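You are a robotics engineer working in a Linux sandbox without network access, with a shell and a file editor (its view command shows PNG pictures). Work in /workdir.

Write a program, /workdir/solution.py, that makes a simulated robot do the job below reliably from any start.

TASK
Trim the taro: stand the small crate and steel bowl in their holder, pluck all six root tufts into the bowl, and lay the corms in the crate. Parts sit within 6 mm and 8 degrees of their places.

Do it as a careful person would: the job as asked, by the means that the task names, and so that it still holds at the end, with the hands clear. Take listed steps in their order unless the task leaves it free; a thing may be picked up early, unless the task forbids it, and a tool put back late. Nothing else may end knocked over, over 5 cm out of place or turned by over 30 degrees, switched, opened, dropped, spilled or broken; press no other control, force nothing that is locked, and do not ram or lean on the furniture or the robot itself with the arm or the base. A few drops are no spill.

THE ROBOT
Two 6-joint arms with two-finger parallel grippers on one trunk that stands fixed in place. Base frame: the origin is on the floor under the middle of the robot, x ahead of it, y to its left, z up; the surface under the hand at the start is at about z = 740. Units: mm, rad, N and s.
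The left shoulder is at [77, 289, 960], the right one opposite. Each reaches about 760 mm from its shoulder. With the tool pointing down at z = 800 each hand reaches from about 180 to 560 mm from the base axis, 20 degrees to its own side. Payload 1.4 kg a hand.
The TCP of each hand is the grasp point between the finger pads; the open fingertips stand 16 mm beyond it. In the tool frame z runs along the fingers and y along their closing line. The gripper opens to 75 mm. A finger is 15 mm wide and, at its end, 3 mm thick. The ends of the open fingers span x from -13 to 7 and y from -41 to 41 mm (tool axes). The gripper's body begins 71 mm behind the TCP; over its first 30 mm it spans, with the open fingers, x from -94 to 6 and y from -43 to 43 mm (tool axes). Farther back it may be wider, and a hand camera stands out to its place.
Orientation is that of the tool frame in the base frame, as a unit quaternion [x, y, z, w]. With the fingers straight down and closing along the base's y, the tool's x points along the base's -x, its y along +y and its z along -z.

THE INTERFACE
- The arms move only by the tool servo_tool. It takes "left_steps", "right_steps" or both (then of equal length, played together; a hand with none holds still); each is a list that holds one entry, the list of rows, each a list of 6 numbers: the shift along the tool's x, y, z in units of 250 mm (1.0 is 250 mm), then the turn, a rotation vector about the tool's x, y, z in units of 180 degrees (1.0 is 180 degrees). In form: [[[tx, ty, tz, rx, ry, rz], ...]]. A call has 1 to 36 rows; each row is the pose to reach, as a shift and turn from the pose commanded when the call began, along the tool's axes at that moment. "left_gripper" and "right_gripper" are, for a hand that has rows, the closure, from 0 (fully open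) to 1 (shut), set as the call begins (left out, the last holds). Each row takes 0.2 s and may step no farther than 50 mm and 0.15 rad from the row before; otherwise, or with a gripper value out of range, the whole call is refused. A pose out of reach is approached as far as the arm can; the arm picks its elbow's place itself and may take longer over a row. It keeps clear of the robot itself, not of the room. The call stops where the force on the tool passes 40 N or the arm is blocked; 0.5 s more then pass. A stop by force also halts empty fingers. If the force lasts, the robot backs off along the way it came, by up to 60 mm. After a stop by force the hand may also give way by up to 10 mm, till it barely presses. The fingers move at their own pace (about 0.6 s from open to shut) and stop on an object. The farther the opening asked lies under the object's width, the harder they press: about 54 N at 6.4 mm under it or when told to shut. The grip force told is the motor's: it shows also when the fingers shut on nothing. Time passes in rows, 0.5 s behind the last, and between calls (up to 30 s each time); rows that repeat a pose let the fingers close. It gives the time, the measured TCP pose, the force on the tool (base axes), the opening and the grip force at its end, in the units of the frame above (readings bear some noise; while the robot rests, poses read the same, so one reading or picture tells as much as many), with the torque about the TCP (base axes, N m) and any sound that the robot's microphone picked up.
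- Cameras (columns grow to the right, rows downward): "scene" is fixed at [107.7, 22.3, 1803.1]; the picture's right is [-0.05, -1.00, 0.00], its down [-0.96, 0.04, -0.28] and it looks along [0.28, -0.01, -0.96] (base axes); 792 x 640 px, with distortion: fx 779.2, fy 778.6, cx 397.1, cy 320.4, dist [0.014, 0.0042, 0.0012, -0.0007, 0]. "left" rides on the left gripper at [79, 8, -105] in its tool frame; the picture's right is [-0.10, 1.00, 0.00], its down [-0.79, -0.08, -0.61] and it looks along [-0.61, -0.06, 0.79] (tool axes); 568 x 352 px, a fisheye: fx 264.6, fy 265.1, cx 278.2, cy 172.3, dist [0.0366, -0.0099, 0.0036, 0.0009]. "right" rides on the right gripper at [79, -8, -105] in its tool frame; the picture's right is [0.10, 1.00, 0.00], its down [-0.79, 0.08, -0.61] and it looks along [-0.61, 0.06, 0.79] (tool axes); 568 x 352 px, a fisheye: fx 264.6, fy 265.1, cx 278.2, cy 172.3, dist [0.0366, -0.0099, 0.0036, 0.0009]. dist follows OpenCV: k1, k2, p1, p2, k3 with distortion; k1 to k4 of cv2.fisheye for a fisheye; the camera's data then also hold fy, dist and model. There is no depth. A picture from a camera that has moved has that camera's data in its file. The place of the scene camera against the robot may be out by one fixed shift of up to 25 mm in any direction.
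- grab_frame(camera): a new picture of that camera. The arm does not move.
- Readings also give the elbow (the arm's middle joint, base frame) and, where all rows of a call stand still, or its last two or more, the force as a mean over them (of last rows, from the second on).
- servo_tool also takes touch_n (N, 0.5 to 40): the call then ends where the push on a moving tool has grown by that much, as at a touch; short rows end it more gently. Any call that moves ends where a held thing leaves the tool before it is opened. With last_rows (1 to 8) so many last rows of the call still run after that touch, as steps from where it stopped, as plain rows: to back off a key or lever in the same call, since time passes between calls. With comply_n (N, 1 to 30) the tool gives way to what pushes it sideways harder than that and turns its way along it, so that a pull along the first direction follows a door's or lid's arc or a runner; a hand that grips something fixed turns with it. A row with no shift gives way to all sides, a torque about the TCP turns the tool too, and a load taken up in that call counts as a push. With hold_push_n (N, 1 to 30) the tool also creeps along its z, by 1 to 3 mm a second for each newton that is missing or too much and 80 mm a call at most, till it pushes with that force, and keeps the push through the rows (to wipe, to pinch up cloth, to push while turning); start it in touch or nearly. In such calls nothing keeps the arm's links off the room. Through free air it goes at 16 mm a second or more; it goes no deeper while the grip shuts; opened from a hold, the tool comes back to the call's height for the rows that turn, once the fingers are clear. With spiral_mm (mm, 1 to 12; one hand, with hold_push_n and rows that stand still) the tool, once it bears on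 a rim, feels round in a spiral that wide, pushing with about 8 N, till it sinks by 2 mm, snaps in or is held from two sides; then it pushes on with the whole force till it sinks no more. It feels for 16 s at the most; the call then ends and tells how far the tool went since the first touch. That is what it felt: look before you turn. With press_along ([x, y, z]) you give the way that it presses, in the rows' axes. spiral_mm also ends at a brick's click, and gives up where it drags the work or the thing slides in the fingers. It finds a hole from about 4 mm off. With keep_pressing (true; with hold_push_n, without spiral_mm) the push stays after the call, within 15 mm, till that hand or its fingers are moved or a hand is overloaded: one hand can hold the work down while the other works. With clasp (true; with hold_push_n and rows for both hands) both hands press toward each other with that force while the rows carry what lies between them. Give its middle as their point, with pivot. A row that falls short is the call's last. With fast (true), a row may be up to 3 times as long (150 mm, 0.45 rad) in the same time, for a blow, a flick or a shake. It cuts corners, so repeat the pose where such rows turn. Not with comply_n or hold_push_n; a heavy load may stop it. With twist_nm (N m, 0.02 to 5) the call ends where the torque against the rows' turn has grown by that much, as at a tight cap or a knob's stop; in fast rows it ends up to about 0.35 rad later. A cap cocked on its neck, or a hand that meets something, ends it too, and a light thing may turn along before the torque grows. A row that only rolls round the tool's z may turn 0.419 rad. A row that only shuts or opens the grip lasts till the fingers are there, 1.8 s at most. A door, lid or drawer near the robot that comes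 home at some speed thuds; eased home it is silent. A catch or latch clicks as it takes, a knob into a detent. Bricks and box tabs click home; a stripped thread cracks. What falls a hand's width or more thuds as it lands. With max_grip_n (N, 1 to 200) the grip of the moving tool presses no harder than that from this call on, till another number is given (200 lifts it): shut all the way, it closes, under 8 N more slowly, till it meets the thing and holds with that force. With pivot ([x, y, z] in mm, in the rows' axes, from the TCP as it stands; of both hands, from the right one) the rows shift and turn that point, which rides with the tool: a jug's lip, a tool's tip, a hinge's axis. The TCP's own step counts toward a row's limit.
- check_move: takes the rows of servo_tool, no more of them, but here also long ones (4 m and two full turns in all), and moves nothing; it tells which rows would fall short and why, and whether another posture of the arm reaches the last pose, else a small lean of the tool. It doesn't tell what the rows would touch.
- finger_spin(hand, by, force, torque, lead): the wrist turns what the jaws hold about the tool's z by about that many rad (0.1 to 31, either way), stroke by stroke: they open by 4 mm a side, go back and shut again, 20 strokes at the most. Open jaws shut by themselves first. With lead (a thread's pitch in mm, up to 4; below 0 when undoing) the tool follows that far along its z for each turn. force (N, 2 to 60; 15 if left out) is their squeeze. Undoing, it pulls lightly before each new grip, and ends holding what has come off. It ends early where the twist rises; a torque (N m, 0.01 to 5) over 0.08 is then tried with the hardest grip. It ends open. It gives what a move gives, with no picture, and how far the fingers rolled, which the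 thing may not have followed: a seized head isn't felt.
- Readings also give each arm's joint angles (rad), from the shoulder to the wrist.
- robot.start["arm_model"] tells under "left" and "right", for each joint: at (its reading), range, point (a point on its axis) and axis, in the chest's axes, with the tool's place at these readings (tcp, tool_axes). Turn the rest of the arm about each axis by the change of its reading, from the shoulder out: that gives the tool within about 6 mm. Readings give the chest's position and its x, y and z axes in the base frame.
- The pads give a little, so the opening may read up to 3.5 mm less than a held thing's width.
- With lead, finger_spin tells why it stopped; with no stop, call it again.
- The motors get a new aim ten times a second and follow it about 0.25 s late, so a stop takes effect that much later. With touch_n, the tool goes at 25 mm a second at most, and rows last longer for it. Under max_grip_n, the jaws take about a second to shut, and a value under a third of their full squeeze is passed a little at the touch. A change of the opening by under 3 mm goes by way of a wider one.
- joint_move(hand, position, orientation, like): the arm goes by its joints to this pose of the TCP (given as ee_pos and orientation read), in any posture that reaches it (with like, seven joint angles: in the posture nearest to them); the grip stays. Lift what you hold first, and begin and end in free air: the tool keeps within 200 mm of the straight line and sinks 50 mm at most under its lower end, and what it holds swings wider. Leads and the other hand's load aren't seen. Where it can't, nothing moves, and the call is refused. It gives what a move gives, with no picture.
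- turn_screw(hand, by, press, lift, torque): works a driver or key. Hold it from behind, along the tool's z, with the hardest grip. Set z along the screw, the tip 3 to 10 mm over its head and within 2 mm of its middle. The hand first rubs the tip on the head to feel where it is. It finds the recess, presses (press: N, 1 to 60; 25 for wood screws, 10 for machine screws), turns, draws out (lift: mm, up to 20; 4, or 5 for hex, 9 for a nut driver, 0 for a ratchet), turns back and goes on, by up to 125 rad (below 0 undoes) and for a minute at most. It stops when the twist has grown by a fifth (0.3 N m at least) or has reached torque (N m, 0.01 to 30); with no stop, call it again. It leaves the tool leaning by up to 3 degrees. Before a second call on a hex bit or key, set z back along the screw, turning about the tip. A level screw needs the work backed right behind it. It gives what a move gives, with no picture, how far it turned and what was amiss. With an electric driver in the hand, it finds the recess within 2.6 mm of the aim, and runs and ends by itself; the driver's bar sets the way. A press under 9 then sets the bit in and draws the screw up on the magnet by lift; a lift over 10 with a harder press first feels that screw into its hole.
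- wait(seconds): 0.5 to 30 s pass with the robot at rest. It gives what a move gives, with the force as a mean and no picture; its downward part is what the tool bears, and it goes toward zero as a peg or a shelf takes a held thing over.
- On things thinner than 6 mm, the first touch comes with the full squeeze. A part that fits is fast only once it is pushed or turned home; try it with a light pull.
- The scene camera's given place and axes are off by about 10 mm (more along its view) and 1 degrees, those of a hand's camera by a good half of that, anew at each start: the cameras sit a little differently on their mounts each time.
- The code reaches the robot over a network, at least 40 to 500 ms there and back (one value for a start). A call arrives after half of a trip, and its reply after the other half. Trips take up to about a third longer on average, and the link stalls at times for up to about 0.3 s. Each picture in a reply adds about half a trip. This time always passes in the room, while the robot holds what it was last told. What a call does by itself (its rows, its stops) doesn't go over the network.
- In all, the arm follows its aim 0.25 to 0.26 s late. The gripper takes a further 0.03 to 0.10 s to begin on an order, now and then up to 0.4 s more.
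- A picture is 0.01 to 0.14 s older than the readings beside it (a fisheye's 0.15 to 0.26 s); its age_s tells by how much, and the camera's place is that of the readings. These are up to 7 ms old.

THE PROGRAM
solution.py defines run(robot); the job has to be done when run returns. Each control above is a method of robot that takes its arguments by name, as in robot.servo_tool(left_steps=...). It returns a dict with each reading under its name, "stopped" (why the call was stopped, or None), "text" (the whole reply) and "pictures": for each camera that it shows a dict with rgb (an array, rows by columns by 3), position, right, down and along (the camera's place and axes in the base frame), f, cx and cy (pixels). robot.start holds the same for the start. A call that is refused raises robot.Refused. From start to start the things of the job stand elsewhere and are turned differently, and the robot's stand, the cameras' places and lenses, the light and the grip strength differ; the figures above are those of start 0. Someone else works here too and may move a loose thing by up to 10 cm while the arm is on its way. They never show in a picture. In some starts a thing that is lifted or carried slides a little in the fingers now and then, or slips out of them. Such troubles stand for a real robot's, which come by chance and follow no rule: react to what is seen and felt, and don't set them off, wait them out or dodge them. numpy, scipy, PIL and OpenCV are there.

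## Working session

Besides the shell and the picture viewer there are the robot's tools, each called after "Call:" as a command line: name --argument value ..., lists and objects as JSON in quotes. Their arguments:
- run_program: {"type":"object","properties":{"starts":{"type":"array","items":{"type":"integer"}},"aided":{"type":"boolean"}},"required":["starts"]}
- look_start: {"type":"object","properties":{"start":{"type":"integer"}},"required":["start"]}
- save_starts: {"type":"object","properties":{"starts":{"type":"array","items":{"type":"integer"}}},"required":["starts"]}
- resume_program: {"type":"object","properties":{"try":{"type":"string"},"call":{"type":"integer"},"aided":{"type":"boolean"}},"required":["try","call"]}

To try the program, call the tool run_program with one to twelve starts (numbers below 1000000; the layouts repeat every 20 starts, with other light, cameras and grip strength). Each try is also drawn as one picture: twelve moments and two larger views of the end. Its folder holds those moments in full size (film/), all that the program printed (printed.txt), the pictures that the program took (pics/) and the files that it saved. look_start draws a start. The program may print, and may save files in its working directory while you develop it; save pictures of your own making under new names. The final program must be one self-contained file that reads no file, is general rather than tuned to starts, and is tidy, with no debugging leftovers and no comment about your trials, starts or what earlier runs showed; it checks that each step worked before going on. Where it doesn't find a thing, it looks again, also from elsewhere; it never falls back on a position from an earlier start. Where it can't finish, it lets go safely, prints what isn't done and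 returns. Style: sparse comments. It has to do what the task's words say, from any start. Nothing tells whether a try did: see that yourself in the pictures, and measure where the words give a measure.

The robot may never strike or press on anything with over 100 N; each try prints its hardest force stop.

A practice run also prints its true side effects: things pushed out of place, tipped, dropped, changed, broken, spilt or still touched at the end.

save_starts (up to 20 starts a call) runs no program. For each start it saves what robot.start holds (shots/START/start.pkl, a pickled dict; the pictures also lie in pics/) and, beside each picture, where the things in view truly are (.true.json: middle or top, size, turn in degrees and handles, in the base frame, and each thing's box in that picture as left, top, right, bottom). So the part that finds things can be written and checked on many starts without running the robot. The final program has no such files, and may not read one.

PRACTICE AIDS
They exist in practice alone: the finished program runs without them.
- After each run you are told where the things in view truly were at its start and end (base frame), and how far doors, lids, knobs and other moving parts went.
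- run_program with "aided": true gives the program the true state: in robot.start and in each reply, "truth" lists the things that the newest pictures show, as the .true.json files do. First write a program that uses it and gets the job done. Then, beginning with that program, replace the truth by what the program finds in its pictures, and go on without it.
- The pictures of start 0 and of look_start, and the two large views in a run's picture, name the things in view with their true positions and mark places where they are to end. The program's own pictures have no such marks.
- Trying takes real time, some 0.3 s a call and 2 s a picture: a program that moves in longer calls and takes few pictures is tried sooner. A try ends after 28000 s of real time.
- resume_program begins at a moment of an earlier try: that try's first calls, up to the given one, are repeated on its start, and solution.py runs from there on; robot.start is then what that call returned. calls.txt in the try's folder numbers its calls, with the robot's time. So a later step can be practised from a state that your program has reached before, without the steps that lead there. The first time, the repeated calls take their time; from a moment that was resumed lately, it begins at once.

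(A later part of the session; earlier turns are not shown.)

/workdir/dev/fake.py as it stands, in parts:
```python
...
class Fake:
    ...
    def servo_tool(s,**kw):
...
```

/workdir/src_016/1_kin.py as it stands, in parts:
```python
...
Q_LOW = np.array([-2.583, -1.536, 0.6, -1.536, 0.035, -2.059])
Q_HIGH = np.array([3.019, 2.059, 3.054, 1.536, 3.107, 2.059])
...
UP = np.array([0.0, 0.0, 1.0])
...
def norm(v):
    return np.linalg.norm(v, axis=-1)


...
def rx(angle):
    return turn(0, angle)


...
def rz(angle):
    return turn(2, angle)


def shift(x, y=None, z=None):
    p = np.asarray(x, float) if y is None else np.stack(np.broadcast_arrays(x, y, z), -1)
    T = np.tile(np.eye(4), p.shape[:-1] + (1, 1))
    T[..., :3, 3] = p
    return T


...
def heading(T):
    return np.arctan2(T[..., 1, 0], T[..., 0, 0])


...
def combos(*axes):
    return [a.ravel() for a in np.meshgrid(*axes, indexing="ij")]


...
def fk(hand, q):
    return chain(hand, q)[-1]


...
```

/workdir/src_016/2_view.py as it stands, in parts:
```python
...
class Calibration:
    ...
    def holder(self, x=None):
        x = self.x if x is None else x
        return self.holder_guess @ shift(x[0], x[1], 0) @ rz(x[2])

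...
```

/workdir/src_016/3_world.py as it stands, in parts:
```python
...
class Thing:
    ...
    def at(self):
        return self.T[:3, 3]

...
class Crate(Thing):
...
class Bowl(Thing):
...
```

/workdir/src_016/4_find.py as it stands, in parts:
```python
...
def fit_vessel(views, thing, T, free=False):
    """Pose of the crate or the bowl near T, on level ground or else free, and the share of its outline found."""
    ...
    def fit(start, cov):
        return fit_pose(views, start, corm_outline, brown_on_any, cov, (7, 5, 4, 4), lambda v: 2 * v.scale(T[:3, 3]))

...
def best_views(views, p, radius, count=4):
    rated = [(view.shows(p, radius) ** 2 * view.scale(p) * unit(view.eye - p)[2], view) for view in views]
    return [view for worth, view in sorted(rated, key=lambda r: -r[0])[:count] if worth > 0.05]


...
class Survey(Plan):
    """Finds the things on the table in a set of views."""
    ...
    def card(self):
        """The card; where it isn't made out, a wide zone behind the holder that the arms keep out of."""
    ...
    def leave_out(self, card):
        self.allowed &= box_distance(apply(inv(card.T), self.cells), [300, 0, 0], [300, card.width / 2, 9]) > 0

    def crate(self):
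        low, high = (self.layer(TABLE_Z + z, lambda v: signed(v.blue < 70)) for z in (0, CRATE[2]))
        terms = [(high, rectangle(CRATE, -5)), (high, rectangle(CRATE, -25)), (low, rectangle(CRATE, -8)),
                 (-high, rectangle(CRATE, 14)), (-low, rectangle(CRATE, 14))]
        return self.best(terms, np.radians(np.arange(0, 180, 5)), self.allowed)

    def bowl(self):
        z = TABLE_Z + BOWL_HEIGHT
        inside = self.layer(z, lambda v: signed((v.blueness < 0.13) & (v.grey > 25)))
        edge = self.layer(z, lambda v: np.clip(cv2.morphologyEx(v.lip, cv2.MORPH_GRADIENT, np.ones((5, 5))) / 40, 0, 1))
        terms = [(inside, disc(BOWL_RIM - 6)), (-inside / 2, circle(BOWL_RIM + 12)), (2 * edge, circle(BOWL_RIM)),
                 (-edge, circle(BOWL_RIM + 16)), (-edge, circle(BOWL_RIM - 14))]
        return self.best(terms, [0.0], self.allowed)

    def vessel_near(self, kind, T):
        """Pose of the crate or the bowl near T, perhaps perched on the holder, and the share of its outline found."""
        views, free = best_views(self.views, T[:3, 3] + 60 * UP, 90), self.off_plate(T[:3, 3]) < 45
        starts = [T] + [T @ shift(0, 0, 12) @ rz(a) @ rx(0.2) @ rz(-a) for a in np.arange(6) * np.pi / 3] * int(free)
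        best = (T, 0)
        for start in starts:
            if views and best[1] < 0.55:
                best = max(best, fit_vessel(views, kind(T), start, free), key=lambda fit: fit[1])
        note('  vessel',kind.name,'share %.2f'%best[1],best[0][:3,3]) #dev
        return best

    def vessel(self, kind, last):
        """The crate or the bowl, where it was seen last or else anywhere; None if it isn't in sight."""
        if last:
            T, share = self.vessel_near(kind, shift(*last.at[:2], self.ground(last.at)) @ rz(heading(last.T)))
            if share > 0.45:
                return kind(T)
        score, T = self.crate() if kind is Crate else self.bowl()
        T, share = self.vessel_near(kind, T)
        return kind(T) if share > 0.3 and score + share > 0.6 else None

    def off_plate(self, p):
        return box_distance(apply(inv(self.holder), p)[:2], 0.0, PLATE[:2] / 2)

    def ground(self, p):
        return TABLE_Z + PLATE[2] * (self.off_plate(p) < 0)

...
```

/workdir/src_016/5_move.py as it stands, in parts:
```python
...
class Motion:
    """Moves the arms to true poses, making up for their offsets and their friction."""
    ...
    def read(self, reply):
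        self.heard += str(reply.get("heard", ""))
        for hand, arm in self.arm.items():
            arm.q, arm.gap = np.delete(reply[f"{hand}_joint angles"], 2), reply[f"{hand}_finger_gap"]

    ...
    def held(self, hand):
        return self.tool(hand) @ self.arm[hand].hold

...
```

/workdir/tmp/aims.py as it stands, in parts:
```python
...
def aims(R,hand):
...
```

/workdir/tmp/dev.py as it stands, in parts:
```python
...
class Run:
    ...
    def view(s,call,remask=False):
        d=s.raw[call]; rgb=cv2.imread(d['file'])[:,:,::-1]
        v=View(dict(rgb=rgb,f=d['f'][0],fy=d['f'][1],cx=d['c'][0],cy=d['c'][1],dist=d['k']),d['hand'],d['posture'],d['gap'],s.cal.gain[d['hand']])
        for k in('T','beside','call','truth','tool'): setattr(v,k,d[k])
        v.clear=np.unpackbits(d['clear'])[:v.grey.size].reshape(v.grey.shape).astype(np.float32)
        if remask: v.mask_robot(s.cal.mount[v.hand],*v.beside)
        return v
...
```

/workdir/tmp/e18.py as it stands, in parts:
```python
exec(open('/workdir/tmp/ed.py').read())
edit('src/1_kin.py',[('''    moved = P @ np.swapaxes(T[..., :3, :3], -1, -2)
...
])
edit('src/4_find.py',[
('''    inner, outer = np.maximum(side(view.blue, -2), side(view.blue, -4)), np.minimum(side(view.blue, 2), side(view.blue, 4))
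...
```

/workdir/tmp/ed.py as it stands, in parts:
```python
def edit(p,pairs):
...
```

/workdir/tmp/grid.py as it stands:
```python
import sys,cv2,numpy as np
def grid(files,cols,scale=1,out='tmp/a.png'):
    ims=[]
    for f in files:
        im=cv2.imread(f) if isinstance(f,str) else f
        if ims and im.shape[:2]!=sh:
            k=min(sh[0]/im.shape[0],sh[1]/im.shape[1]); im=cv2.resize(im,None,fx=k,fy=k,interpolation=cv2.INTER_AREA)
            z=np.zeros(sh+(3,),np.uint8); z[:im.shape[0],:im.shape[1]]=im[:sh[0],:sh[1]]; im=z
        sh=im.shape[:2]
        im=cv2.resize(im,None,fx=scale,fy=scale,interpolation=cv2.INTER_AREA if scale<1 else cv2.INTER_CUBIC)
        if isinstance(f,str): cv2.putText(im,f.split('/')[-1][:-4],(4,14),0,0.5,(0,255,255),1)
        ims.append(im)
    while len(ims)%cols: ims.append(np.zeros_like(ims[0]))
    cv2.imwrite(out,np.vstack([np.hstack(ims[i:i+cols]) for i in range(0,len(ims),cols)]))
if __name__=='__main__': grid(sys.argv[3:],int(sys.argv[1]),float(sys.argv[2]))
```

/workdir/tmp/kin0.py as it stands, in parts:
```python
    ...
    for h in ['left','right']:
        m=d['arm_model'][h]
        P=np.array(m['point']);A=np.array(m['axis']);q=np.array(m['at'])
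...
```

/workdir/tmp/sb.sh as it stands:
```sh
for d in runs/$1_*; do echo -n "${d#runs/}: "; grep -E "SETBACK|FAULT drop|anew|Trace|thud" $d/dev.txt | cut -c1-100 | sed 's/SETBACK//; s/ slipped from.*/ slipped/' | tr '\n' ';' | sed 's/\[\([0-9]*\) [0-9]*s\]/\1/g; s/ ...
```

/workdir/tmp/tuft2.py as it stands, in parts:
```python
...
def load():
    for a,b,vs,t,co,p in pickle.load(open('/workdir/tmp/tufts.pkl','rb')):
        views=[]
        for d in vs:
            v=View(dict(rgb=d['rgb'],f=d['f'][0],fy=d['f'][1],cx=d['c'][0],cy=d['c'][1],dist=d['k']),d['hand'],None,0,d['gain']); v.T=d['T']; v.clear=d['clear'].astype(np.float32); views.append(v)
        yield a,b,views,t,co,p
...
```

```bash
cd /workdir; for d in runs/018_*; do echo -n "$d: "; cat $d/printed.txt | tr '\n' ';'; echo; done; cat dev/faults.py
```

```text
runs/018_start164: Done.;
runs/018_start165: Done.;
runs/018_start166: Done.;
runs/018_start167: Done.;
runs/018_start168: Done.;
runs/018_start169: Done.;
runs/018_start170: Done.;
runs/018_start171: Done.;
# dev only: drops a carried thing half way, to exercise the recovery
_servo=Motion.servo; FAULT={}
def servo(self,aims,**o):
    if 'rng' not in FAULT:
        FAULT['rng']=r=np.random.default_rng(int(abs(self.robot.start['left_ee_pos'][0]*10+self.robot.start['right_ee_pos'][1]*1000)))
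        FAULT['plan']={'crate':int(r.random()<.4)-1,'bowl':int(r.random()<.4)-1,'tufted':r.integers(6),'tuft':r.integers(5),'corm':r.integers(12)}; note('FAULT plan',FAULT['plan'])
    hand=next(iter(aims)); arm=self.arm[hand]; rows=aims[hand]
    if len(aims)==1 and arm.load and len(rows)>9 and norm((fk(hand,rows[-1])-fk(hand,rows[0]))[:2,3])>70:
        kind='tufted' if getattr(arm.load,'tuft',None) is not None else arm.load.name
        FAULT['plan'][kind]-=1
        if FAULT['plan'][kind]==-1:
            k=int(len(rows)*FAULT['rng'].uniform(.2,.85)); _servo(self,{hand:rows[:k]},**o); note('FAULT drop',kind,hand,self.held(hand)[:3,3])
            for g in (0.,1.): self.robot.servo_tool(**{hand+'_steps':[[[0.]*6]],hand+'_gripper':g if g else max(0,1-(arm.gap+25)/75)})
            return _servo(self,{hand:rows[k:]})
    return _servo(self,aims,**o)
Motion.servo=servo
```

View /workdir/runs/018_start169/film.png

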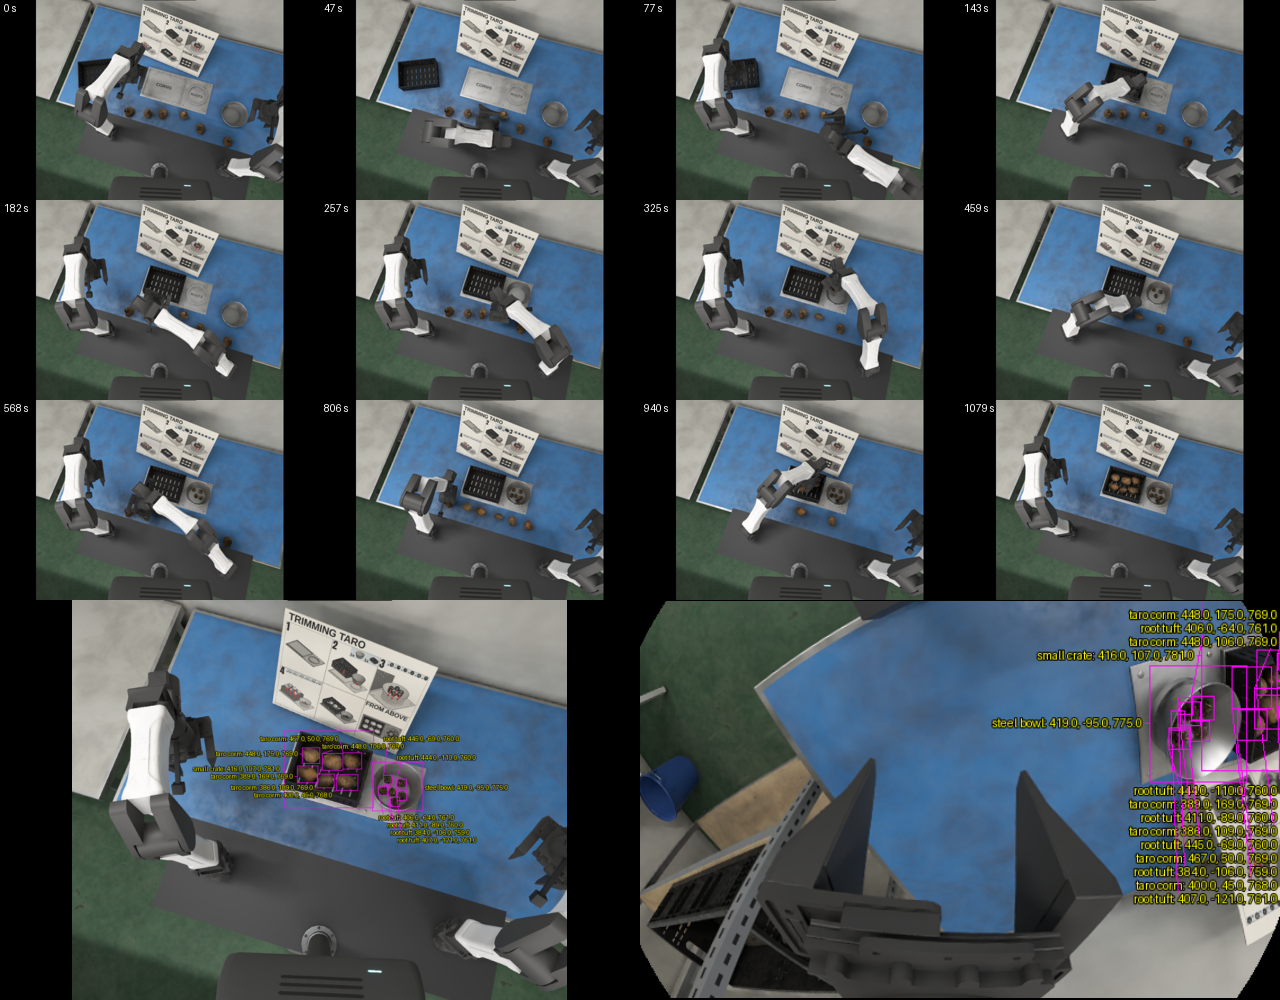

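View /workdir/start0/pics/000_scene.png

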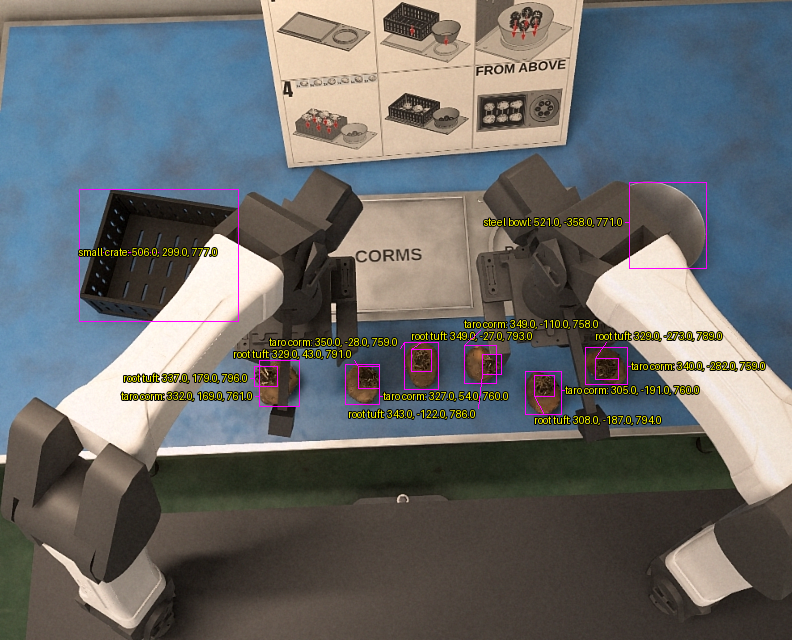

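```bash
cd /workdir && ls start0/pics; cat start0/pics/000_scene.json | head -c 1500; python - <<'E'
import json
d=json.load(open('/workdir/shots/0/pics/000_scene.true.json')); print([ (k, v if k!='things' else [t['name'] for t in v]) for k,v in d.items()])
E
```

```text
000_left.json
000_left.png
000_right.json
000_right.png
000_scene.json
000_scene.png
{"position": [107.7, 22.3, 1803.1], "right": [-0.0456, -0.999, 0.0], "down": [-0.958, 0.0437, -0.2835], "along": [0.2832, -0.0129, -0.959], "f": 779.2, "cx": 397.1, "cy": 320.4, "fy": 778.6, "dist": [0.014, 0.0042, 0.0012, -0.0007, 0], "model": "radial", "age_s": 0.124}[('time_s', 0.0), ('things', ['small crate', 'steel bowl', 'taro corm', 'root tuft', 'taro corm', 'root tuft', 'taro corm', 'root tuft', 'taro corm', 'root tuft', 'taro corm', 'root tuft', 'taro corm', 'root tuft'])]
```

```bash
cd /workdir && cat > tmp/e19.py <<'E'
exec(open('/workdir/tmp/ed.py').read())
edit('src/4_find.py',[
(('''        """Pose of the crate or the bowl near T, perhaps''','''        note('  vessel',kind.name'''),'''        """Pose of the crate or the bowl near T, perhaps perched on something, and the share of its outline found."""
        views, best = best_views(self.views, T[:3, 3] + 60 * UP, 90), (T, 0)
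        tilt, around = combos([0.2, 0.4], np.arange(6) * np.pi / 3)
        perched = T @ shift(0, 0, 70 * tilt) @ rz(around) @ rx(tilt) @ rz(-around)
        for start, free in [(T, self.off_plate(T[:3, 3]) < 45)] + [(start, True) for start in perched]:
            if views and best[1] < 0.55:
                best = max(best, fit_vessel(views, kind(T), start, free), key=lambda fit: fit[1])
''')])
E
python tmp/e19.py; cat > tmp/vn.py <<'E'
exec(open('/workdir/tmp/dev.py').read())
import re
out=[]
note=lambda *a:out.append(' '.join(map(str,a)))
for d,call,last in (('017_start57',136,(564,-435)),('017_start59',96,(561,-497)),('017_start62',90,(477,-407))):
    r=Run(d); views=[r.view(c) for c in [c for c in r.calls if c<=call][-7:]]
    sv=Survey(views,r.cal.holder()); sv.leave_out(sv.card()); t=time.time(); out.clear()
    b=sv.vessel(Bowl,Bowl(shift(*last,740))); print(d,out,'%.1fs'%(time.time()-t))
    out.clear(); c=sv.vessel(Crate,Crate(r.cal.holder()@shift(40,150,0))); print(d,out,'%.1fs'%(time.time()-t))
E
python tmp/vn.py
cat > dev/faults2.py <<'E'
# dev only: drops the crate, and often the bowl, on its way, to exercise the recovery
_servo=Motion.servo; FAULT={}
def servo(self,aims,**o):
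    if 'rng' not in FAULT:
        FAULT['rng']=r=np.random.default_rng(int(abs(self.robot.start['left_ee_pos'][0]*10+self.robot.start['right_ee_pos'][1]*1000)))
        FAULT['plan']={'crate':0,'bowl':int(r.random()<.6)-1}; note('FAULT plan',FAULT['plan'])
    hand=next(iter(aims)); arm=self.arm[hand]; rows=aims[hand]
    if len(aims)==1 and arm.load and arm.load.name in FAULT['plan'] and len(rows)>9 and norm((fk(hand,rows[-1])-fk(hand,rows[0]))[:2,3])>70:
        kind=arm.load.name; FAULT['plan'][kind]-=1
        if FAULT['plan'][kind]==-1:
            k=int(len(rows)*FAULT['rng'].uniform(.25,.75)); _servo(self,{hand:rows[:k]},**o); note('FAULT drop',kind,hand,self.held(hand)[:3,3])
            g=min(len(rows),k+3)
            self.robot.servo_tool(**{hand+'_steps':[[[0.]*6]],hand+'_gripper':max(0,1-(arm.gap+8)/75)})
            return _servo(self,{hand:rows[k:]},**{hand+'_gripper':1.0})
    return _servo(self,aims,**o)
Motion.servo=servo
E
python build.py dev/log.py dev/faults2.py; grep -n "SETBACK" -B8 runs/015_start48/dev.txt | head -24 | cut -c1-220
```

```text
017_start57 ['  vessel bowl share 0.30 [ 562.115 -427.068  762.548]', '  vessel bowl share 0.80 [ 528.34  -388.593  739.827]'] 0.9s
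017_start57 ['  vessel crate share 0.03 [660.167  86.106 768.715]', '  vessel crate share 0.95 [619.469  19.282 742.169]'] 3.0s
017_start59 ['  vessel bowl share 0.36 [ 558.456 -497.937  773.142]', '  vessel bowl share 1.00 [ 573.271 -408.316  739.829]'] 0.8s
017_start59 ['  vessel crate share 0.04 [670.385  33.456 771.582]', '  vessel crate share 0.91 [633.325 -36.368 740.585]'] 2.7s
017_start62 ['  vessel bowl share 0.24 [ 478.566 -407.79   772.279]', '  vessel bowl share 0.96 [ 433.269 -355.238  739.541]'] 1.0s
017_start62 ['  vessel crate share 0.03 [559.023 127.578 770.096]', '  vessel crate share 0.92 [518.253  52.927 742.429]'] 3.0s
2151 lines
16-left_ee_pos: [644.7, 310.8, 914.5]
17-left_orientation: [-0.348, 0.846, 0.177, 0.363]
18-left_ft_force: [1.8, 0.0, 1.0]
19-left_torque: [-0.02, 0.07, 0.02]
20-left_finger_gap: 0.0
21-left_finger_force: 39.9
22-left_joint angles: [0.115, 0.963, 0.0, 0.801, 0.813, 2.22, 0.7]
23-left_elbow: [295.1, 272.8, 1110.
24:[49 130s] SETBACK the crate slipped from the left hand
--
52-[113 268s]   hover share 0.71 change [ 2.68  6.    0.28 -1.1  -0.38  0.  ] off [ 2.08  6.39 -1.63 -0.98 -0.38 -0.  ]
53-[115 272s]     settle 8.0 -> 1.5 in 2
54-[117 272s]   hover share 0.72 change [ 1.47  2.45 -0.07 -0.19 -0.1   0.  ] off [-0.38  1.79 -0.19 -0.32 -0.47 -0.45]
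55-[118 274s]   way [ 3.52 -5.94  6.  ] [ 10.51 -18.01  13.48  -4.19  -3.26  -0.78]
56-[119 276s]   way [-3.1   5.24  5.  ] [ 6.31 -3.77 12.03 -4.34 -3.48 -0.2 ]
57-[120 279s]   way [-2.04  3.44 -1.  ] [  8.08 -10.72  11.42  -1.9   -1.97  -0.65]
58-[121 280s]   down [  9.29 -10.01  11.32  -1.94  -1.88  -0.47]
59-[135 314s]   seated? share 0.35 aside 13.7 raised 11.4 lean 7.9 askew 0.0
60:[135 314s] SETBACK the bowl does not sit in its place
```

```bash
cd /workdir && cat > tmp/e20.py <<'E'
exec(open('/workdir/tmp/ed.py').read())
edit('src/4_find.py',[
(('''        if last:
            T, share = self.vessel_near(''','''    def off_plate'''),'''        there, seen = None, 0
        if last:
            there, seen = self.vessel_near(kind, shift(*last.at[:2], self.ground(last.at)) @ rz(heading(last.T)))
        if seen < 0.6:
            score, T = self.crate() if kind is Crate else self.bowl()
            T, share = self.vessel_near(kind, T)
            if share > max(0.3, 0.6 - score, seen):
                return kind(T)
        return kind(there) if seen > 0.45 else None

''')])
E
python tmp/e20.py; python tmp/vn.py; python build.py dev/log.py dev/faults2.py
```

```text
017_start57 ['  vessel bowl share 0.30 [ 562.115 -427.068  762.548]', '  vessel bowl share 0.80 [ 528.34  -388.593  739.827]'] 0.9s
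017_start57 ['  vessel crate share 0.03 [660.167  86.106 768.715]', '  vessel crate share 0.95 [619.469  19.282 742.169]'] 2.9s
017_start59 ['  vessel bowl share 0.36 [ 558.456 -497.937  773.142]', '  vessel bowl share 1.00 [ 573.271 -408.316  739.829]'] 0.8s
017_start59 ['  vessel crate share 0.04 [670.385  33.456 771.582]', '  vessel crate share 0.91 [633.325 -36.368 740.585]'] 2.6s
017_start62 ['  vessel bowl share 0.24 [ 478.566 -407.79   772.279]', '  vessel bowl share 0.96 [ 433.269 -355.238  739.541]'] 1.1s
017_start62 ['  vessel crate share 0.03 [559.023 127.578 770.096]', '  vessel crate share 0.92 [518.253  52.927 742.429]'] 3.2s
2153 lines
```

Call:
run_program --starts '[200,201,204,208,209,210,212,216]' --aided true

```text
start 200: the program ran to its end; ended at 1235 s after 476 calls; force stops 0; side effects: none; picture: runs/019_start200/film.png
truly, at the start (base frame, mm): small crate middle [506.0, 299.0, 777.0], turned -102.0 degrees; steel bowl middle [521.0, -358.0, 771.0], turned 123.0 degrees; taro corm middle [332.0, 169.0, 761.0], turned -31.0 degrees; root tuft middle [337.0, 179.0, 796.0], turned -31.0 degrees; taro corm middle [327.0, 54.0, 760.0], turned 15.0 degrees; root tuft middle [329.0, 43.0, 791.0], turned 15.0 degrees; taro corm middle [350.0, -28.0, 759.0], turned 2.0 degrees; root tuft middle [349.0, -27.0, 793.0], turned 2.0 degrees; taro corm middle [349.0, -110.0, 758.0], turned 5.0 degrees; root tuft middle [343.0, -122.0, 786.0], turned 5.0 degrees; taro corm middle [305.0, -191.0, 760.0], turned -175.0 degrees; root tuft middle [308.0, -187.0, 794.0], turned -175.0 degrees; taro corm middle [340.0, -282.0, 759.0], turned 47.0 degrees; root tuft middle [329.0, -273.0, 789.0], turned 47.0 degrees; leaflet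 middle [772.0, -51.0, 873.0], turned -87.0 degrees
truly, at the end (base frame, mm): small crate middle [516.0, 8.0, 781.0], turned -90.0 degrees; steel bowl middle [519.0, -195.0, 775.0], turned 141.0 degrees; taro corm middle [552.0, -53.0, 769.0], turned 111.0 degrees; root tuft middle [530.0, -212.0, 761.0], turned -126.0 degrees; taro corm middle [494.0, 74.0, 769.0], turned -94.0 degrees; root tuft middle [530.0, -163.0, 760.0], turned -69.0 degrees; taro corm middle [494.0, -50.0, 769.0], turned -92.0 degrees; root tuft middle [554.0, -193.0, 761.0], turned 16.0 degrees; taro corm middle [553.0, 66.0, 769.0], turned -113.0 degrees; root tuft middle [499.0, -206.0, 760.0], turned 1.0 degrees; taro corm middle [489.0, 10.0, 769.0], turned 88.0 degrees; root tuft middle [519.0, -188.0, 760.0], turned 75.0 degrees; taro corm middle [554.0, 7.0, 768.0], turned -81.0 degrees; root tuft middle [485.0, -181.0, 761.0], turned -162.0 degrees
Done.

start 201: the program ran to its end; ended at 1081 s after 437 calls; force stops 0; side effects: none; picture: runs/019_start201/film.png
truly, at the start (base frame, mm): small crate middle [526.0, 324.0, 777.0], turned 93.0 degrees; steel bowl middle [644.0, -346.0, 771.0], turned -33.0 degrees; taro corm middle [404.0, 132.0, 761.0], turned -3.0 degrees; root tuft middle [403.0, 143.0, 796.0], turned -3.0 degrees; taro corm middle [377.0, 54.0, 760.0], turned 15.0 degrees; root tuft middle [379.0, 43.0, 791.0], turned 15.0 degrees; taro corm middle [400.0, -28.0, 759.0], turned 2.0 degrees; root tuft middle [399.0, -27.0, 793.0], turned 2.0 degrees; taro corm middle [403.0, -161.0, 758.0], turned -61.0 degrees; root tuft middle [389.0, -161.0, 786.0], turned -61.0 degrees; taro corm middle [388.0, -414.0, 760.0], turned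 40.0 degrees; root tuft middle [388.0, -420.0, 794.0], turned 40.0 degrees; taro corm middle [431.0, -320.0, 759.0], turned -3.0 degrees; root tuft middle [432.0, -306.0, 789.0], turned -3.0 degrees
truly, at the end (base frame, mm): small crate middle [568.0, 10.0, 781.0], turned 90.0 degrees; steel bowl middle [570.0, -195.0, 775.0], turned -23.0 degrees; taro corm middle [549.0, 13.0, 769.0], turned -155.0 degrees; root tuft middle [533.0, -199.0, 761.0], turned -42.0 degrees; taro corm middle [542.0, 82.0, 769.0], turned -173.0 degrees; root tuft middle [588.0, -163.0, 760.0], turned 28.0 degrees; taro corm middle [542.0, -61.0, 769.0], turned 172.0 degrees; root tuft middle [599.0, -216.0, 760.0], turned -24.0 degrees; taro corm middle [604.0, 80.0, 768.0], turned -69.0 degrees; root tuft middle [573.0, -221.0, 763.0], turned 29.0 degrees; taro corm middle [599.0, 10.0, 769.0], turned 111.0 degrees; root tuft middle [608.0, -192.0, 760.0], turned 152.0 degrees; taro corm middle [601.0, -59.0, 768.0], turned 63.0 degrees; root tuft middle [554.0, -174.0, 761.0], turned -53.0 degrees
Done.

start 204: the program ran to its end; ended at 1304 s after 532 calls; force stops 0; side effects: none; picture: runs/019_start204/film.png
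truly, at the start (base frame, mm): small crate middle [657.0, 242.0, 777.0], turned -16.0 degrees; steel bowl middle [570.0, -384.0, 771.0], turned 79.0 degrees; taro corm middle [477.0, 135.0, 761.0], turned -17.0 degrees; root tuft middle [479.0, 145.0, 796.0], turned -17.0 degrees; taro corm middle [427.0, 4.0, 760.0], turned 15.0 degrees; root tuft middle [429.0, -7.0, 791.0], turned 15.0 degrees; taro corm middle [450.0, -78.0, 759.0], turned 2.0 degrees; root tuft middle [449.0, -77.0, 793.0], turned 2.0 degrees; taro corm middle [469.0, -165.0, 758.0], turned -19.0 degrees; root tuft middle [459.0, -174.0, 786.0], turned -19.0 degrees; taro corm middle [480.0, -241.0, 760.0], turned 4.0 degrees; root tuft middle [476.0, -246.0, 794.0], turned 4.0 degrees; taro corm middle [427.0, -359.0, 759.0], turned 37.0 degrees; root tuft middle [419.0, -348.0, 789.0], turned 37.0 degrees
truly, at the end (base frame, mm): small crate middle [616.0, -37.0, 781.0], turned -90.0 degrees; steel bowl middle [619.0, -246.0, 775.0], turned 44.0 degrees; taro corm middle [649.0, -104.0, 771.0], turned -142.0 degrees; root tuft middle [618.0, -264.0, 760.0], turned 58.0 degrees; taro corm middle [595.0, -96.0, 769.0], turned 12.0 degrees; root tuft middle [648.0, -263.0, 760.0], turned 4.0 degrees; taro corm middle [601.0, -40.0, 768.0], turned 39.0 degrees; root tuft middle [638.0, -215.0, 761.0], turned 62.0 degrees; taro corm middle [598.0, 23.0, 769.0], turned 172.0 degrees; root tuft middle [608.0, -230.0, 760.0], turned -24.0 degrees; taro corm middle [661.0, -52.0, 769.0], turned -78.0 degrees; root tuft middle [586.0, -260.0, 759.0], turned -24.0 degrees; taro corm middle [652.0, 17.0, 768.0], turned -157.0 degrees; root tuft middle [651.0, -237.0, 761.0], turned 22.0 degrees
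Done.

start 208: the program ran to its end; ended at 1245 s after 492 calls; force stops 0; side effects: none; picture: runs/019_start208/film.png
truly, at the start (base frame, mm): small crate middle [585.0, 366.0, 777.0], turned 47.0 degrees; steel bowl middle [753.0, -477.0, 771.0], turned 50.0 degrees; taro corm middle [519.0, 164.0, 761.0], turned 27.0 degrees; root tuft middle [513.0, 173.0, 796.0], turned 27.0 degrees; taro corm middle [427.0, 54.0, 760.0], turned 15.0 degrees; root tuft middle [429.0, 43.0, 791.0], turned 15.0 degrees; taro corm middle [450.0, -28.0, 759.0], turned 2.0 degrees; root tuft middle [449.0, -27.0, 793.0], turned 2.0 degrees; taro corm middle [454.0, -218.0, 758.0], turned -8.0 degrees; root tuft middle [446.0, -229.0, 786.0], turned -8.0 degrees; taro corm middle [536.0, -338.0, 760.0], turned -108.0 degrees; root tuft middle [533.0, -333.0, 794.0], turned -108.0 degrees; taro corm middle [433.0, -315.0, 759.0], turned 19.0 degrees; root tuft middle [428.0, -302.0, 789.0], turned 19.0 degrees
truly, at the end (base frame, mm): small crate middle [619.0, 7.0, 781.0], turned -90.0 degrees; steel bowl middle [619.0, -195.0, 775.0], turned 60.0 degrees; taro corm middle [585.0, 3.0, 771.0], turned -13.0 degrees; root tuft middle [600.0, -226.0, 761.0], turned 42.0 degrees; taro corm middle [576.0, 63.0, 769.0], turned 9.0 degrees; root tuft middle [615.0, -178.0, 760.0], turned -26.0 degrees; taro corm middle [585.0, -57.0, 769.0], turned 0.0 degrees; root tuft middle [651.0, -213.0, 761.0], turned -35.0 degrees; taro corm middle [658.0, 73.0, 768.0], turned -47.0 degrees; root tuft middle [649.0, -173.0, 760.0], turned 26.0 degrees; taro corm middle [657.0, 9.0, 769.0], turned -83.0 degrees; root tuft middle [619.0, -207.0, 759.0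], turned 81.0 degrees; taro corm middle [656.0, -64.0, 768.0], turned -168.0 degrees; root tuft middle [590.0, -194.0, 761.0], turned 0.0 degrees
Done.

start 209: the program ran to its end; ended at 924 s after 371 calls; force stops 0; side effects: trim corm is still touched; trim tuft is still touched; picture: runs/019_start209/film.png
truly, at the start (base frame, mm): small crate middle [368.0, 500.0, 777.0], turned -67.0 degrees; steel bowl middle [360.0, -319.0, 771.0], turned -170.0 degrees; taro corm middle [206.0, 259.0, 761.0], turned -12.0 degrees; root tuft middle [207.0, 270.0, 796.0], turned -12.0 degrees; taro corm middle [227.0, 154.0, 760.0], turned 15.0 degrees; root tuft middle [229.0, 143.0, 791.0], turned 15.0 degrees; taro corm middle [250.0, 72.0, 759.0], turned 2.0 degrees; root tuft middle [249.0, 73.0, 793.0], turned 2.0 degrees; taro corm middle [281.0, -48.0, 758.0], turned -4.0 degrees; root tuft middle [273.0, -60.0, 786.0], turned -4.0 degrees; taro corm middle [204.0, -325.0, 760.0], turned -179.0 degrees; root tuft middle [208.0, -321.0, 794.0], turned -179.0 degrees; taro corm middle [231.0, -162.0, 759.0], turned 15.0 degrees; root tuft middle [227.0, -148.0, 789.0], turned 15.0 degrees; leaflet middle [656.0, 122.0, 873.0], turned -98.0 degrees
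truly, at the end (base frame, mm): small crate middle [421.0, 112.0, 781.0], turned -90.0 degrees; steel bowl middle [419.0, -95.0, 775.0], turned -91.0 degrees; taro corm middle [484.0, -21.0, 879.0], turned -11.0 degrees; root tuft middle [385.0, -98.0, 807.0], turned -178.0 degrees; taro corm middle [260.0, 146.0, 760.0], turned -79.0 degrees; root tuft middle [410.0, -65.0, 760.0], turned 31.0 degrees; taro corm middle [263.0, 69.0, 759.0], turned -95.0 degrees; root tuft middle [418.0, -103.0, 760.0], turned 104.0 degrees; taro corm middle [261.0, -24.0, 759.0], turned -105.0 degrees; root tuft middle [436.0, -62.0, 760.0], turned 68.0 degrees; taro corm middle [204.0, -325.0, 760.0], turned -179.0 degrees; root tuft middle [208.0, -321.0, 794.0], turned -179.0 degrees; taro corm middle [260.0, -136.0, 760.0], turned 38.0 degrees; root tuft middle [454.0, -80.0, 763.0], turned 2.0 degrees; leaflet middle [656.0, 122.0, 873.0], turned -98.0 degrees
tion, another exception occurred:

Traceback (most recent call last):
  File "solution.py", line 2133, in run
    job.work(); job.finish(); print("; ".join(job.left_to_do()) or "Done.")
    ~~~~~~~~^^
  File "solution.py", line 2056, in work
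    note('SETBACK',setback) #dev
    ~~~~^^^^^^^^^^^^^^^^^^^
  File "solution.py", line 2083, in note
    if len(NOW)>2+13: raise RuntimeError('too many setbacks')
                      ^^^^^^^^^^^^^^^^^^^^^^^^^^^^^^^^^^^^^^^
RuntimeError: too many setbacks

start 210: the program ran to its end; ended at 1266 s after 505 calls; force stops 0; side effects: none; picture: runs/019_start210/film.png
truly, at the start (base frame, mm): small crate middle [657.0, 372.0, 777.0], turned -84.0 degrees; steel bowl middle [627.0, -356.0, 771.0], turned -158.0 degrees; taro corm middle [519.0, 198.0, 761.0], turned -15.0 degrees; root tuft middle [520.0, 209.0, 796.0], turned -15.0 degrees; taro corm middle [427.0, 54.0, 760.0], turned 15.0 degrees; root tuft middle [429.0, 43.0, 791.0], turned 15.0 degrees; taro corm middle [450.0, -28.0, 759.0], turned 2.0 degrees; root tuft middle [449.0, -27.0, 793.0], turned 2.0 degrees; taro corm middle [491.0, -109.0, 758.0], turned -9.0 degrees; root tuft middle [482.0, -119.0, 786.0], turned -9.0 degrees; taro corm middle [437.0, -396.0, 760.0], turned 148.0 degrees; root tuft middle [442.0, -394.0, 794.0], turned 148.0 degrees; taro corm middle [435.0, -225.0, 759.0], turned 45.0 degrees; root tuft middle [424.0, -215.0, 789.0], turned 45.0 degrees
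truly, at the end (base frame, mm): small crate middle [616.0, 11.0, 781.0], turned -90.0 degrees; steel bowl middle [619.0, -195.0, 775.0], turned 163.0 degrees; taro corm middle [590.0, -5.0, 769.0], turned -26.0 degrees; root tuft middle [595.0, -170.0, 760.0], turned 90.0 degrees; taro corm middle [593.0, 64.0, 769.0], turned 8.0 degrees; root tuft middle [631.0, -185.0, 760.0], turned -94.0 degrees; taro corm middle [583.0, -68.0, 769.0], turned -18.0 degrees; root tuft middle [656.0, -190.0, 761.0], turned -6.0 degrees; taro corm middle [655.0, 7.0, 768.0], turned 35.0 degrees; root tuft middle [644.0, -217.0, 760.0], turned 94.0 degrees; taro corm middle [652.0, 77.0, 769.0], turned -69.0 degrees; root tuft middle [597.0, -194.0, 760.0], turned 172.0 degrees; taro corm middle [660.0, -51.0, 768.0], turned -106.0 degrees; root tuft middle [614.0, -219.0, 761.0], turned 44.0 degrees
Done.

start 212: the program ran to its end; ended at 1367 s after 539 calls; force stops 0; side effects: none; picture: runs/019_start212/film.png
truly, at the start (base frame, mm): small crate middle [481.0, 358.0, 777.0], turned 42.0 degrees; steel bowl middle [432.0, -458.0, 771.0], turned 22.0 degrees; taro corm middle [500.0, 162.0, 761.0], turned 24.0 degrees; root tuft middle [494.0, 172.0, 796.0], turned 24.0 degrees; taro corm middle [377.0, 54.0, 760.0], turned 15.0 degrees; root tuft middle [379.0, 43.0, 791.0], turned 15.0 degrees; taro corm middle [400.0, -28.0, 759.0], turned 2.0 degrees; root tuft middle [399.0, -27.0, 793.0], turned 2.0 degrees; taro corm middle [403.0, -119.0, 758.0], turned -48.0 degrees; root tuft middle [389.0, -122.0, 786.0], turned -48.0 degrees; taro corm middle [541.0, -292.0, 760.0], turned 136.0 degrees; root tuft middle [547.0, -292.0, 794.0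], turned 136.0 degrees; taro corm middle [435.0, -308.0, 759.0], turned 0.0 degrees; root tuft middle [435.0, -294.0, 789.0], turned 0.0 degrees
truly, at the end (base frame, mm): small crate middle [567.0, 7.0, 781.0], turned -90.0 degrees; steel bowl middle [570.0, -196.0, 775.0], turned 34.0 degrees; taro corm middle [529.0, 72.0, 769.0], turned 5.0 degrees; root tuft middle [565.0, -222.0, 760.0], turned -23.0 degrees; taro corm middle [545.0, 5.0, 769.0], turned 2.0 degrees; root tuft middle [603.0, -210.0, 760.0], turned -33.0 degrees; taro corm middle [541.0, -53.0, 771.0], turned -164.0 degrees; root tuft middle [593.0, -167.0, 761.0], turned 70.0 degrees; taro corm middle [606.0, 73.0, 769.0], turned -73.0 degrees; root tuft middle [542.0, -194.0, 760.0], turned -54.0 degrees; taro corm middle [598.0, -56.0, 769.0], turned -23.0 degrees; root tuft middle [569.0, -158.0, 760.0], turned -11.0 degrees; taro corm middle [596.0, 17.0, 768.0], turned 104.0 degrees; root tuft middle [574.0, -184.0, 761.0], turned 38.0 degrees
Done.

start 216: the program ran to its end; ended at 1172 s after 457 calls; force stops 0; side effects: none; picture: runs/019_start216/film.png
truly, at the start (base frame, mm): small crate middle [510.0, 470.0, 777.0], turned -8.0 degrees; steel bowl middle [485.0, -331.0, 771.0], turned -168.0 degrees; taro corm middle [462.0, 268.0, 761.0], turned -41.0 degrees; root tuft middle [468.0, 277.0, 796.0], turned -41.0 degrees; taro corm middle [377.0, 154.0, 760.0], turned 15.0 degrees; root tuft middle [379.0, 143.0, 791.0], turned 15.0 degrees; taro corm middle [400.0, 72.0, 759.0], turned 2.0 degrees; root tuft middle [399.0, 73.0, 793.0], turned 2.0 degrees; taro corm middle [438.0, -18.0, 758.0], turned -21.0 degrees; root tuft middle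 [427.0, -27.0, 786.0], turned -21.0 degrees; taro corm middle [374.0, -94.0, 760.0], turned 2.0 degrees; root tuft middle [371.0, -98.0, 794.0], turned 2.0 degrees; taro corm middle [401.0, -183.0, 759.0], turned 33.0 degrees; root tuft middle [393.0, -171.0, 789.0], turned 33.0 degrees
truly, at the end (base frame, mm): small crate middle [568.0, 108.0, 781.0], turned -89.0 degrees; steel bowl middle [568.0, -95.0, 775.0], turned 153.0 degrees; taro corm middle [605.0, 175.0, 770.0], turned 92.0 degrees; root tuft middle [542.0, -82.0, 760.0], turned -46.0 degrees; taro corm middle [543.0, 110.0, 769.0], turned 106.0 degrees; root tuft middle [563.0, -133.0, 762.0], turned 21.0 degrees; taro corm middle [599.0, 117.0, 768.0], turned -80.0 degrees; root tuft middle [601.0, -110.0, 761.0], turned -28.0 degrees; taro corm middle [539.0, 38.0, 768.0], turned 148.0 degrees; root tuft middle [571.0, -63.0, 759.0], turned 117.0 degrees; taro corm middle [537.0, 178.0, 769.0], turned 105.0 degrees; root tuft middle [585.0, -84.0, 759.0], turned -37.0 degrees; taro corm middle [606.0, 37.0, 768.0], turned -2.0 degrees; root tuft middle [567.0, -103.0, 760.0], turned 88.0 degrees
Done.
```

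```bash
cd /workdir; bash tmp/sb.sh 019 | cut -c1-700; grep -n "SETBACK" runs/019_start209/dev.txt | head -4; awk -F'[][ ]' '$2>=335' runs/019_start209/dev.txt | cut -c1-200 | head -60
```

```text
019_start200: 48 FAULT drop crate left [508.65 297.83 789.57];50 the crate slipped;102 the bowl is not where it was;128 FAULT drop bowl right [ 562.17 -282.13 785.18];130 the bowl slipped;
019_start201: 52 FAULT drop crate left [555. 280.31 789.5 ];54 the crate slipped;
019_start204: 49 FAULT drop crate left [642.93 140.82 810.94];51 the crate slipped;54 left hand out of reach, approached as far as the arm can;70 the crate is not where it was;130 FAULT drop bowl right [ 620.93 -283.38 790.31];157 the bowl does not sit in its place;
019_start208: 44 the crate is not where it was;68 FAULT drop crate left [604.43 294.73 840.17];70 the crate slipped;124 FAULT drop bowl right [ 722.49 -311.39 787.23];126 the bowl slipped;145 the bowl is not where it was;
019_start209: 48 FAULT drop crate left [416.87 293.26 783.33];50 the crate slipped;68 the crate is not where it was;119 the bowl is not where it was;148 FAULT drop bowl right [ 362.97 -188.84 777.69];150 the bowl slipped;356 right hand out of reach, approached as far as the arm can;358 right hand out of reach, approached as far as the arm can;360 right hand out of reach, approached as far as the arm can;362 right hand out of reach, approached as far as the arm can;363 right hand out of reach, approached as far as the arm can;364 right hand out of reach, approached as far as the arm can;366 right hand out of reach, approached as far as the arm can;368 right hand out of reach, approached as fa
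019_start210: 49 FAULT drop crate left [664.63 295.51 787.64];51 the crate slipped;106 FAULT drop bowl right [ 620.77 -192.02 789.99];145 the bowl does not sit in its place;
019_start212: 49 FAULT drop crate left [574.32 157.8 847.45];51 the crate slipped;69 the crate is not where it was;126 FAULT drop bowl right [ 478.8 -415.81 842.2 ];128 the bowl slipped;431 no free way for the left arm;464 no free way for the left arm;
019_start216: 50 FAULT drop crate left [553.77 397.47 847.18];51 SOUND heard thud;52 the crate slipped;106 FAULT drop bowl right [ 575.02 -135.89 788.54];108 the bowl slipped;
19:[50 147s] SETBACK the crate slipped from the left hand
30:[68 189s] SETBACK the crate is not where it was
62:[119 297s] SETBACK the bowl is not where it was
78:[150 362s] SETBACK the bowl slipped from the right hand
[338 841s]   refit corm 1 share 0.78 [-2.15  4.75  0.08]
[338 841s]   tuft score 0.83
[338 841s]     truth err corm [ 0.9  0.5 -1.9] yaw -8 tilt 10 tuft [-1.7  0.7 -5.9] yaw -1 tilt 10
[338 841s] STEP 0 2 6
[342 855s]   refit corm 1 share 0.80 [-0.75  0.08  0.06]
[342 855s]   tuft score 0.70
[342 855s]     truth err corm [ 0.2  0.6 -1.9] yaw -4 tilt 10 tuft [ 0.8 -0.2 -4.2] yaw 3 tilt 10
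[344 859s]   refit corm 1 share 0.82 [-0.61 -0.38  0.12]
[344 859s]   refit corm 2 share 0.86 [-1.5  -0.54  0.23]
[344 859s]   tuft score 0.70
[344 859s]     truth err corm [-1.4  0.1 -1.6] yaw 13 tilt 10 tuft [ 2.1  0.7 -2. ] yaw 20 tilt 10
[346 863s]     settle 2.1 -> 1.7 in 1
[347 864s]   shut right corm 24.8
[348 866s]   meet cost 5.0 [460. -80. 875.] 1.4 1.5 -0.5 0.25 0.6 [ 0.54  0.55  1.92 -0.13  0.84 -1.64]
[351 882s]   held share 0.90 [-2.79  3.43  0.39  0.    0.06 -0.04]
[351 882s]     truth err corm [ 1.6  1.4 -0.2] yaw -4 tilt 88 tuft [1.  1.5 0.6] yaw -3 tilt 88
[352 884s]     settle 1.8 -> 1.8 in 0
[353 886s]   shut left corm 45.1
[354 889s] SOUND heard pop
[354 889s]   parted 48
[356 898s] STOP time: 898.4
left_joint angles: [0.511, 0.524, 0.0, 1.878, -0.079, 0.838, -1.663]
[356 898s] SETBACK right hand out of reach, approached as far as the arm can
[358 902s] STOP time: 901.8
left_joint angles: [0.511, 0.524, 0.0, 1.878, -0.079, 0.838, -1.663]
[358 902s] SETBACK right hand out of reach, approached as far as the arm can
[360 905s] STOP time: 905.3
left_joint angles: [0.511, 0.524, 0.0, 1.878, -0.079, 0.838, -1.663]
[360 905s] SETBACK right hand out of reach, approached as far as the arm can
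[362 909s] STOP time: 908.6
left_joint angles: [0.511, 0.524, 0.0, 1.878, -0.079, 0.838, -1.663]
[362 909s] SETBACK right hand out of reach, approached as far as the arm can
[363 911s] STOP time: 911.1
left_joint angles: [0.51, 0.522, 0.0, 1.88, -0.079, 0.838, -1.663]
[363 911s] SETBACK right hand out of reach, approached as far as the arm can
[364 912s] STOP time: 912.5
left_joint angles: [0.51, 0.522, 0.0, 1.88, -0.077, 0.838, -1.663]
[364 912s] SETBACK right hand out of reach, approached as far as the arm can
[366 916s] STOP time: 916.0
left_joint angles: [0.51, 0.522, 0.0, 1.88, -0.077, 0.838, -1.663]
[366 916s] SETBACK right hand out of reach, approached as far as the arm can
[368 919s] STOP time: 919.2
left_joint angles: [0.51, 0.522, 0.0, 1.88, -0.077, 0.838, -1.663]
[368 919s] SETBACK right hand out of reach, approached as far as the arm can
[370 922s] STOP time: 922.5
left_joint angles: [0.51, 0.522, 0.0, 1.88, -0.077, 0.838, -1.663]
[370 922s] SETBACK right hand out of reach, approached as far as the arm can
[371 924s] STOP time: 924.0
left_joint angles: [0.51, 0.522, 0.0, 1.88, -0.077, 0.838, -1.663]
[371 924s] SETBACK right hand out of reach, approached as far as the arm can
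[371 924s] Traceback (most recent call last):
<run_path>.Setback: right hand out of reach, approached as far as the arm can
During handling of the above exception, another exception occurred:
RuntimeError: too many setbacks
```

```bash
cd /workdir && cat > tmp/q209.py <<'E'
exec(open('/workdir/tmp/dev.py').read())
r=Run('019_start209')
for i in range(352,364):
    n,kw,rep=r.log[i]
    if 'right_joint angles' in rep:
        rows=np.array(kw.get('right_steps',[[[0]*6]])[0])
        print(i+1,len(rows),np.round(rows[-1]*np.repeat([250,180],3)),np.round(np.delete(rep['right_joint angles'],2),3),np.round(rep['right_ee_pos']),np.round(rep['right_ft_force']),rep.get('stopped'),[(k,rep[k]) for k in rep if 'reach' in k],rep['time'])
print(Q_LOW,Q_HIGH); print(r.D['start']['arm_model']['right'])
E
python tmp/q209.py | cut -c1-900; sed -n 356,358p runs/019_start209/calls.txt | cut -c1-400
```

```text
353 1 [0 0 0 0 0 0] [ 0.176  0.648  2.293 -1.229  0.374 -0.702] [469. -80. 886.] [ 1. -1. -0.] None [] 886.4
354 9 [ -1.  -6. -32.   0.   0.  -1.] [ 0.098  0.623  2.33  -1.208  0.295 -0.752] [ 465. -109.  887.] [ 2.  1. -2.] None [] 889.0
355 30 [  4. 101.  12.  36.  90.  86.] [0.515 0.661 1.536 0.904 1.559 0.469] [385. -91. 832.] [-4. -2. -0.] None [] 897.0
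356 5 [ 7. -5. 43.  1.  1.  0.] [0.515 0.695 1.562 0.846 1.559 0.469] [386. -90. 813.] [-2. -2.  1.] None [('right hand out of reach, approached as far as the arm can', 'row 3 (row 3: the arm would meet the other arm; short by 4.0 mm and 0.0 rad)')] 898.4
357 3 [ -4.   1. -28.  -0.  -1.   2.] [0.513 0.67  1.546 0.906 1.56  0.503] [382. -93. 826.] [-0. -1. -2.] None [] 900.2
358 6 [11. -2. 53.  1.  2. -1.] [0.515 0.689 1.571 0.866 1.559 0.503] [380. -92. 814.] [ 2. -1.  1.] None [('right hand out of reach, approached as far as the arm can', 'row 4 (row 4: the arm would meet the other arm; short by 10.0 mm and 0.017 rad)')] 901.8
359 3 [-10.   2. -27.  -1.  -2.  -0.] [0.515 0.677 1.538 0.913 1.56  0.499] [381. -92. 826.] [ 1.  0. -3.] None [] 903.6
360 6 [ 9. -4. 53.  1.  2.  1.] [0.513 0.702 1.55  0.89  1.56  0.499] [380. -93. 814.] [-0.  0.  2.] None [('right hand out of reach, approached as far as the arm can', 'row 4 (row 4: the arm would meet the other arm; short by 10.0 mm and 0.0 rad)')] 905.3
361 3 [ -7.   7. -27.  -2.  -3.  -2.] [0.517 0.677 1.543 0.899 1.559 0.473] [382. -91. 825.] [-0. -0. -0.] None [] 907.0
362 6 [ 8. -6. 53.  1.  2.  1.] [0.518 0.691 1.553 0.871 1.56  0.473] [383. -90. 817.] [0. 0. 1.] None [('right hand out of reach, approached as far as the arm can', 'row 4 (row 4: the arm would meet the other arm; short by 14.0 mm and 0.0 rad)')] 908.6
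363 8 [ -2.   2. -21.   8.   4.   2.] [0.532 0.723 1.436 1.033 1.593 0.499] [380. -92. 834.] [-2. -2.  1.] None [('right hand out of reach, approached as far as the arm can', 'row 7 (row 7: the arm would meet the other arm; short by 1.0 mm and 0.052 rad)')] 911.1
364 3 [-5.  3.  3.  4.  1.  1.] [0.536 0.73  1.428 1.037 1.6   0.501] [380. -91. 833.] [-3. -2.  0.] None [('right hand out of reach, approached as far as the arm can', 'row 2 (row 2: the arm would meet the other arm; short by 5.0 mm and 0.052 rad)')] 912.5
[-2.583 -1.536  0.6   -1.536  0.035 -2.059] [3.019 2.059 3.054 1.536 3.107 2.059]
{'at': [0.86219, 0.47717, 0.0, 1.31371, 1.34495, 1.56713, 0.85643], 'range': [[-2.58309, 3.01942], [-1.53589, 2.05949], [0.0, 0.0], [0.03491, 3.05433], [-1.53589, 1.53589], [0.03491, 3.10669], [-2.05949, 2.05949]], 'point': [[60.0, -300.0, -40.9], [73.0, -284.8, 0.0], [73.0, -284.8, 0.0], [151.9, -192.7, 234.5], [316.0, -1.3, 239.6], [342.0, 29.0, 165.8], [316.4, -0.7, 130.3]], 'axis': [[0.0, 0.0, 1.0], [-0.7592, 0.6508, 0.0], [0.0, 0.0, 0.0], [-0.7592, 0.6508, 0.0], [-0.7592, 0.6508, 0.0], [-0.6508, -0.7592, -0.0059], [0.0011, 0.0068, -1.0]], 'slides': [False, False, False, False, False, False, False], 'tcp': [272.5, -0.1, -0.7], 'tool_axes': [[-1.0, -0.0058, -0.0012], [-0.0058, 1.0, 0.0068], [0.0011, 0.0068, -1.0]]}
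356 898.4 s servo_tool
357 900.2 s servo_tool
358 901.8 s servo_tool
```

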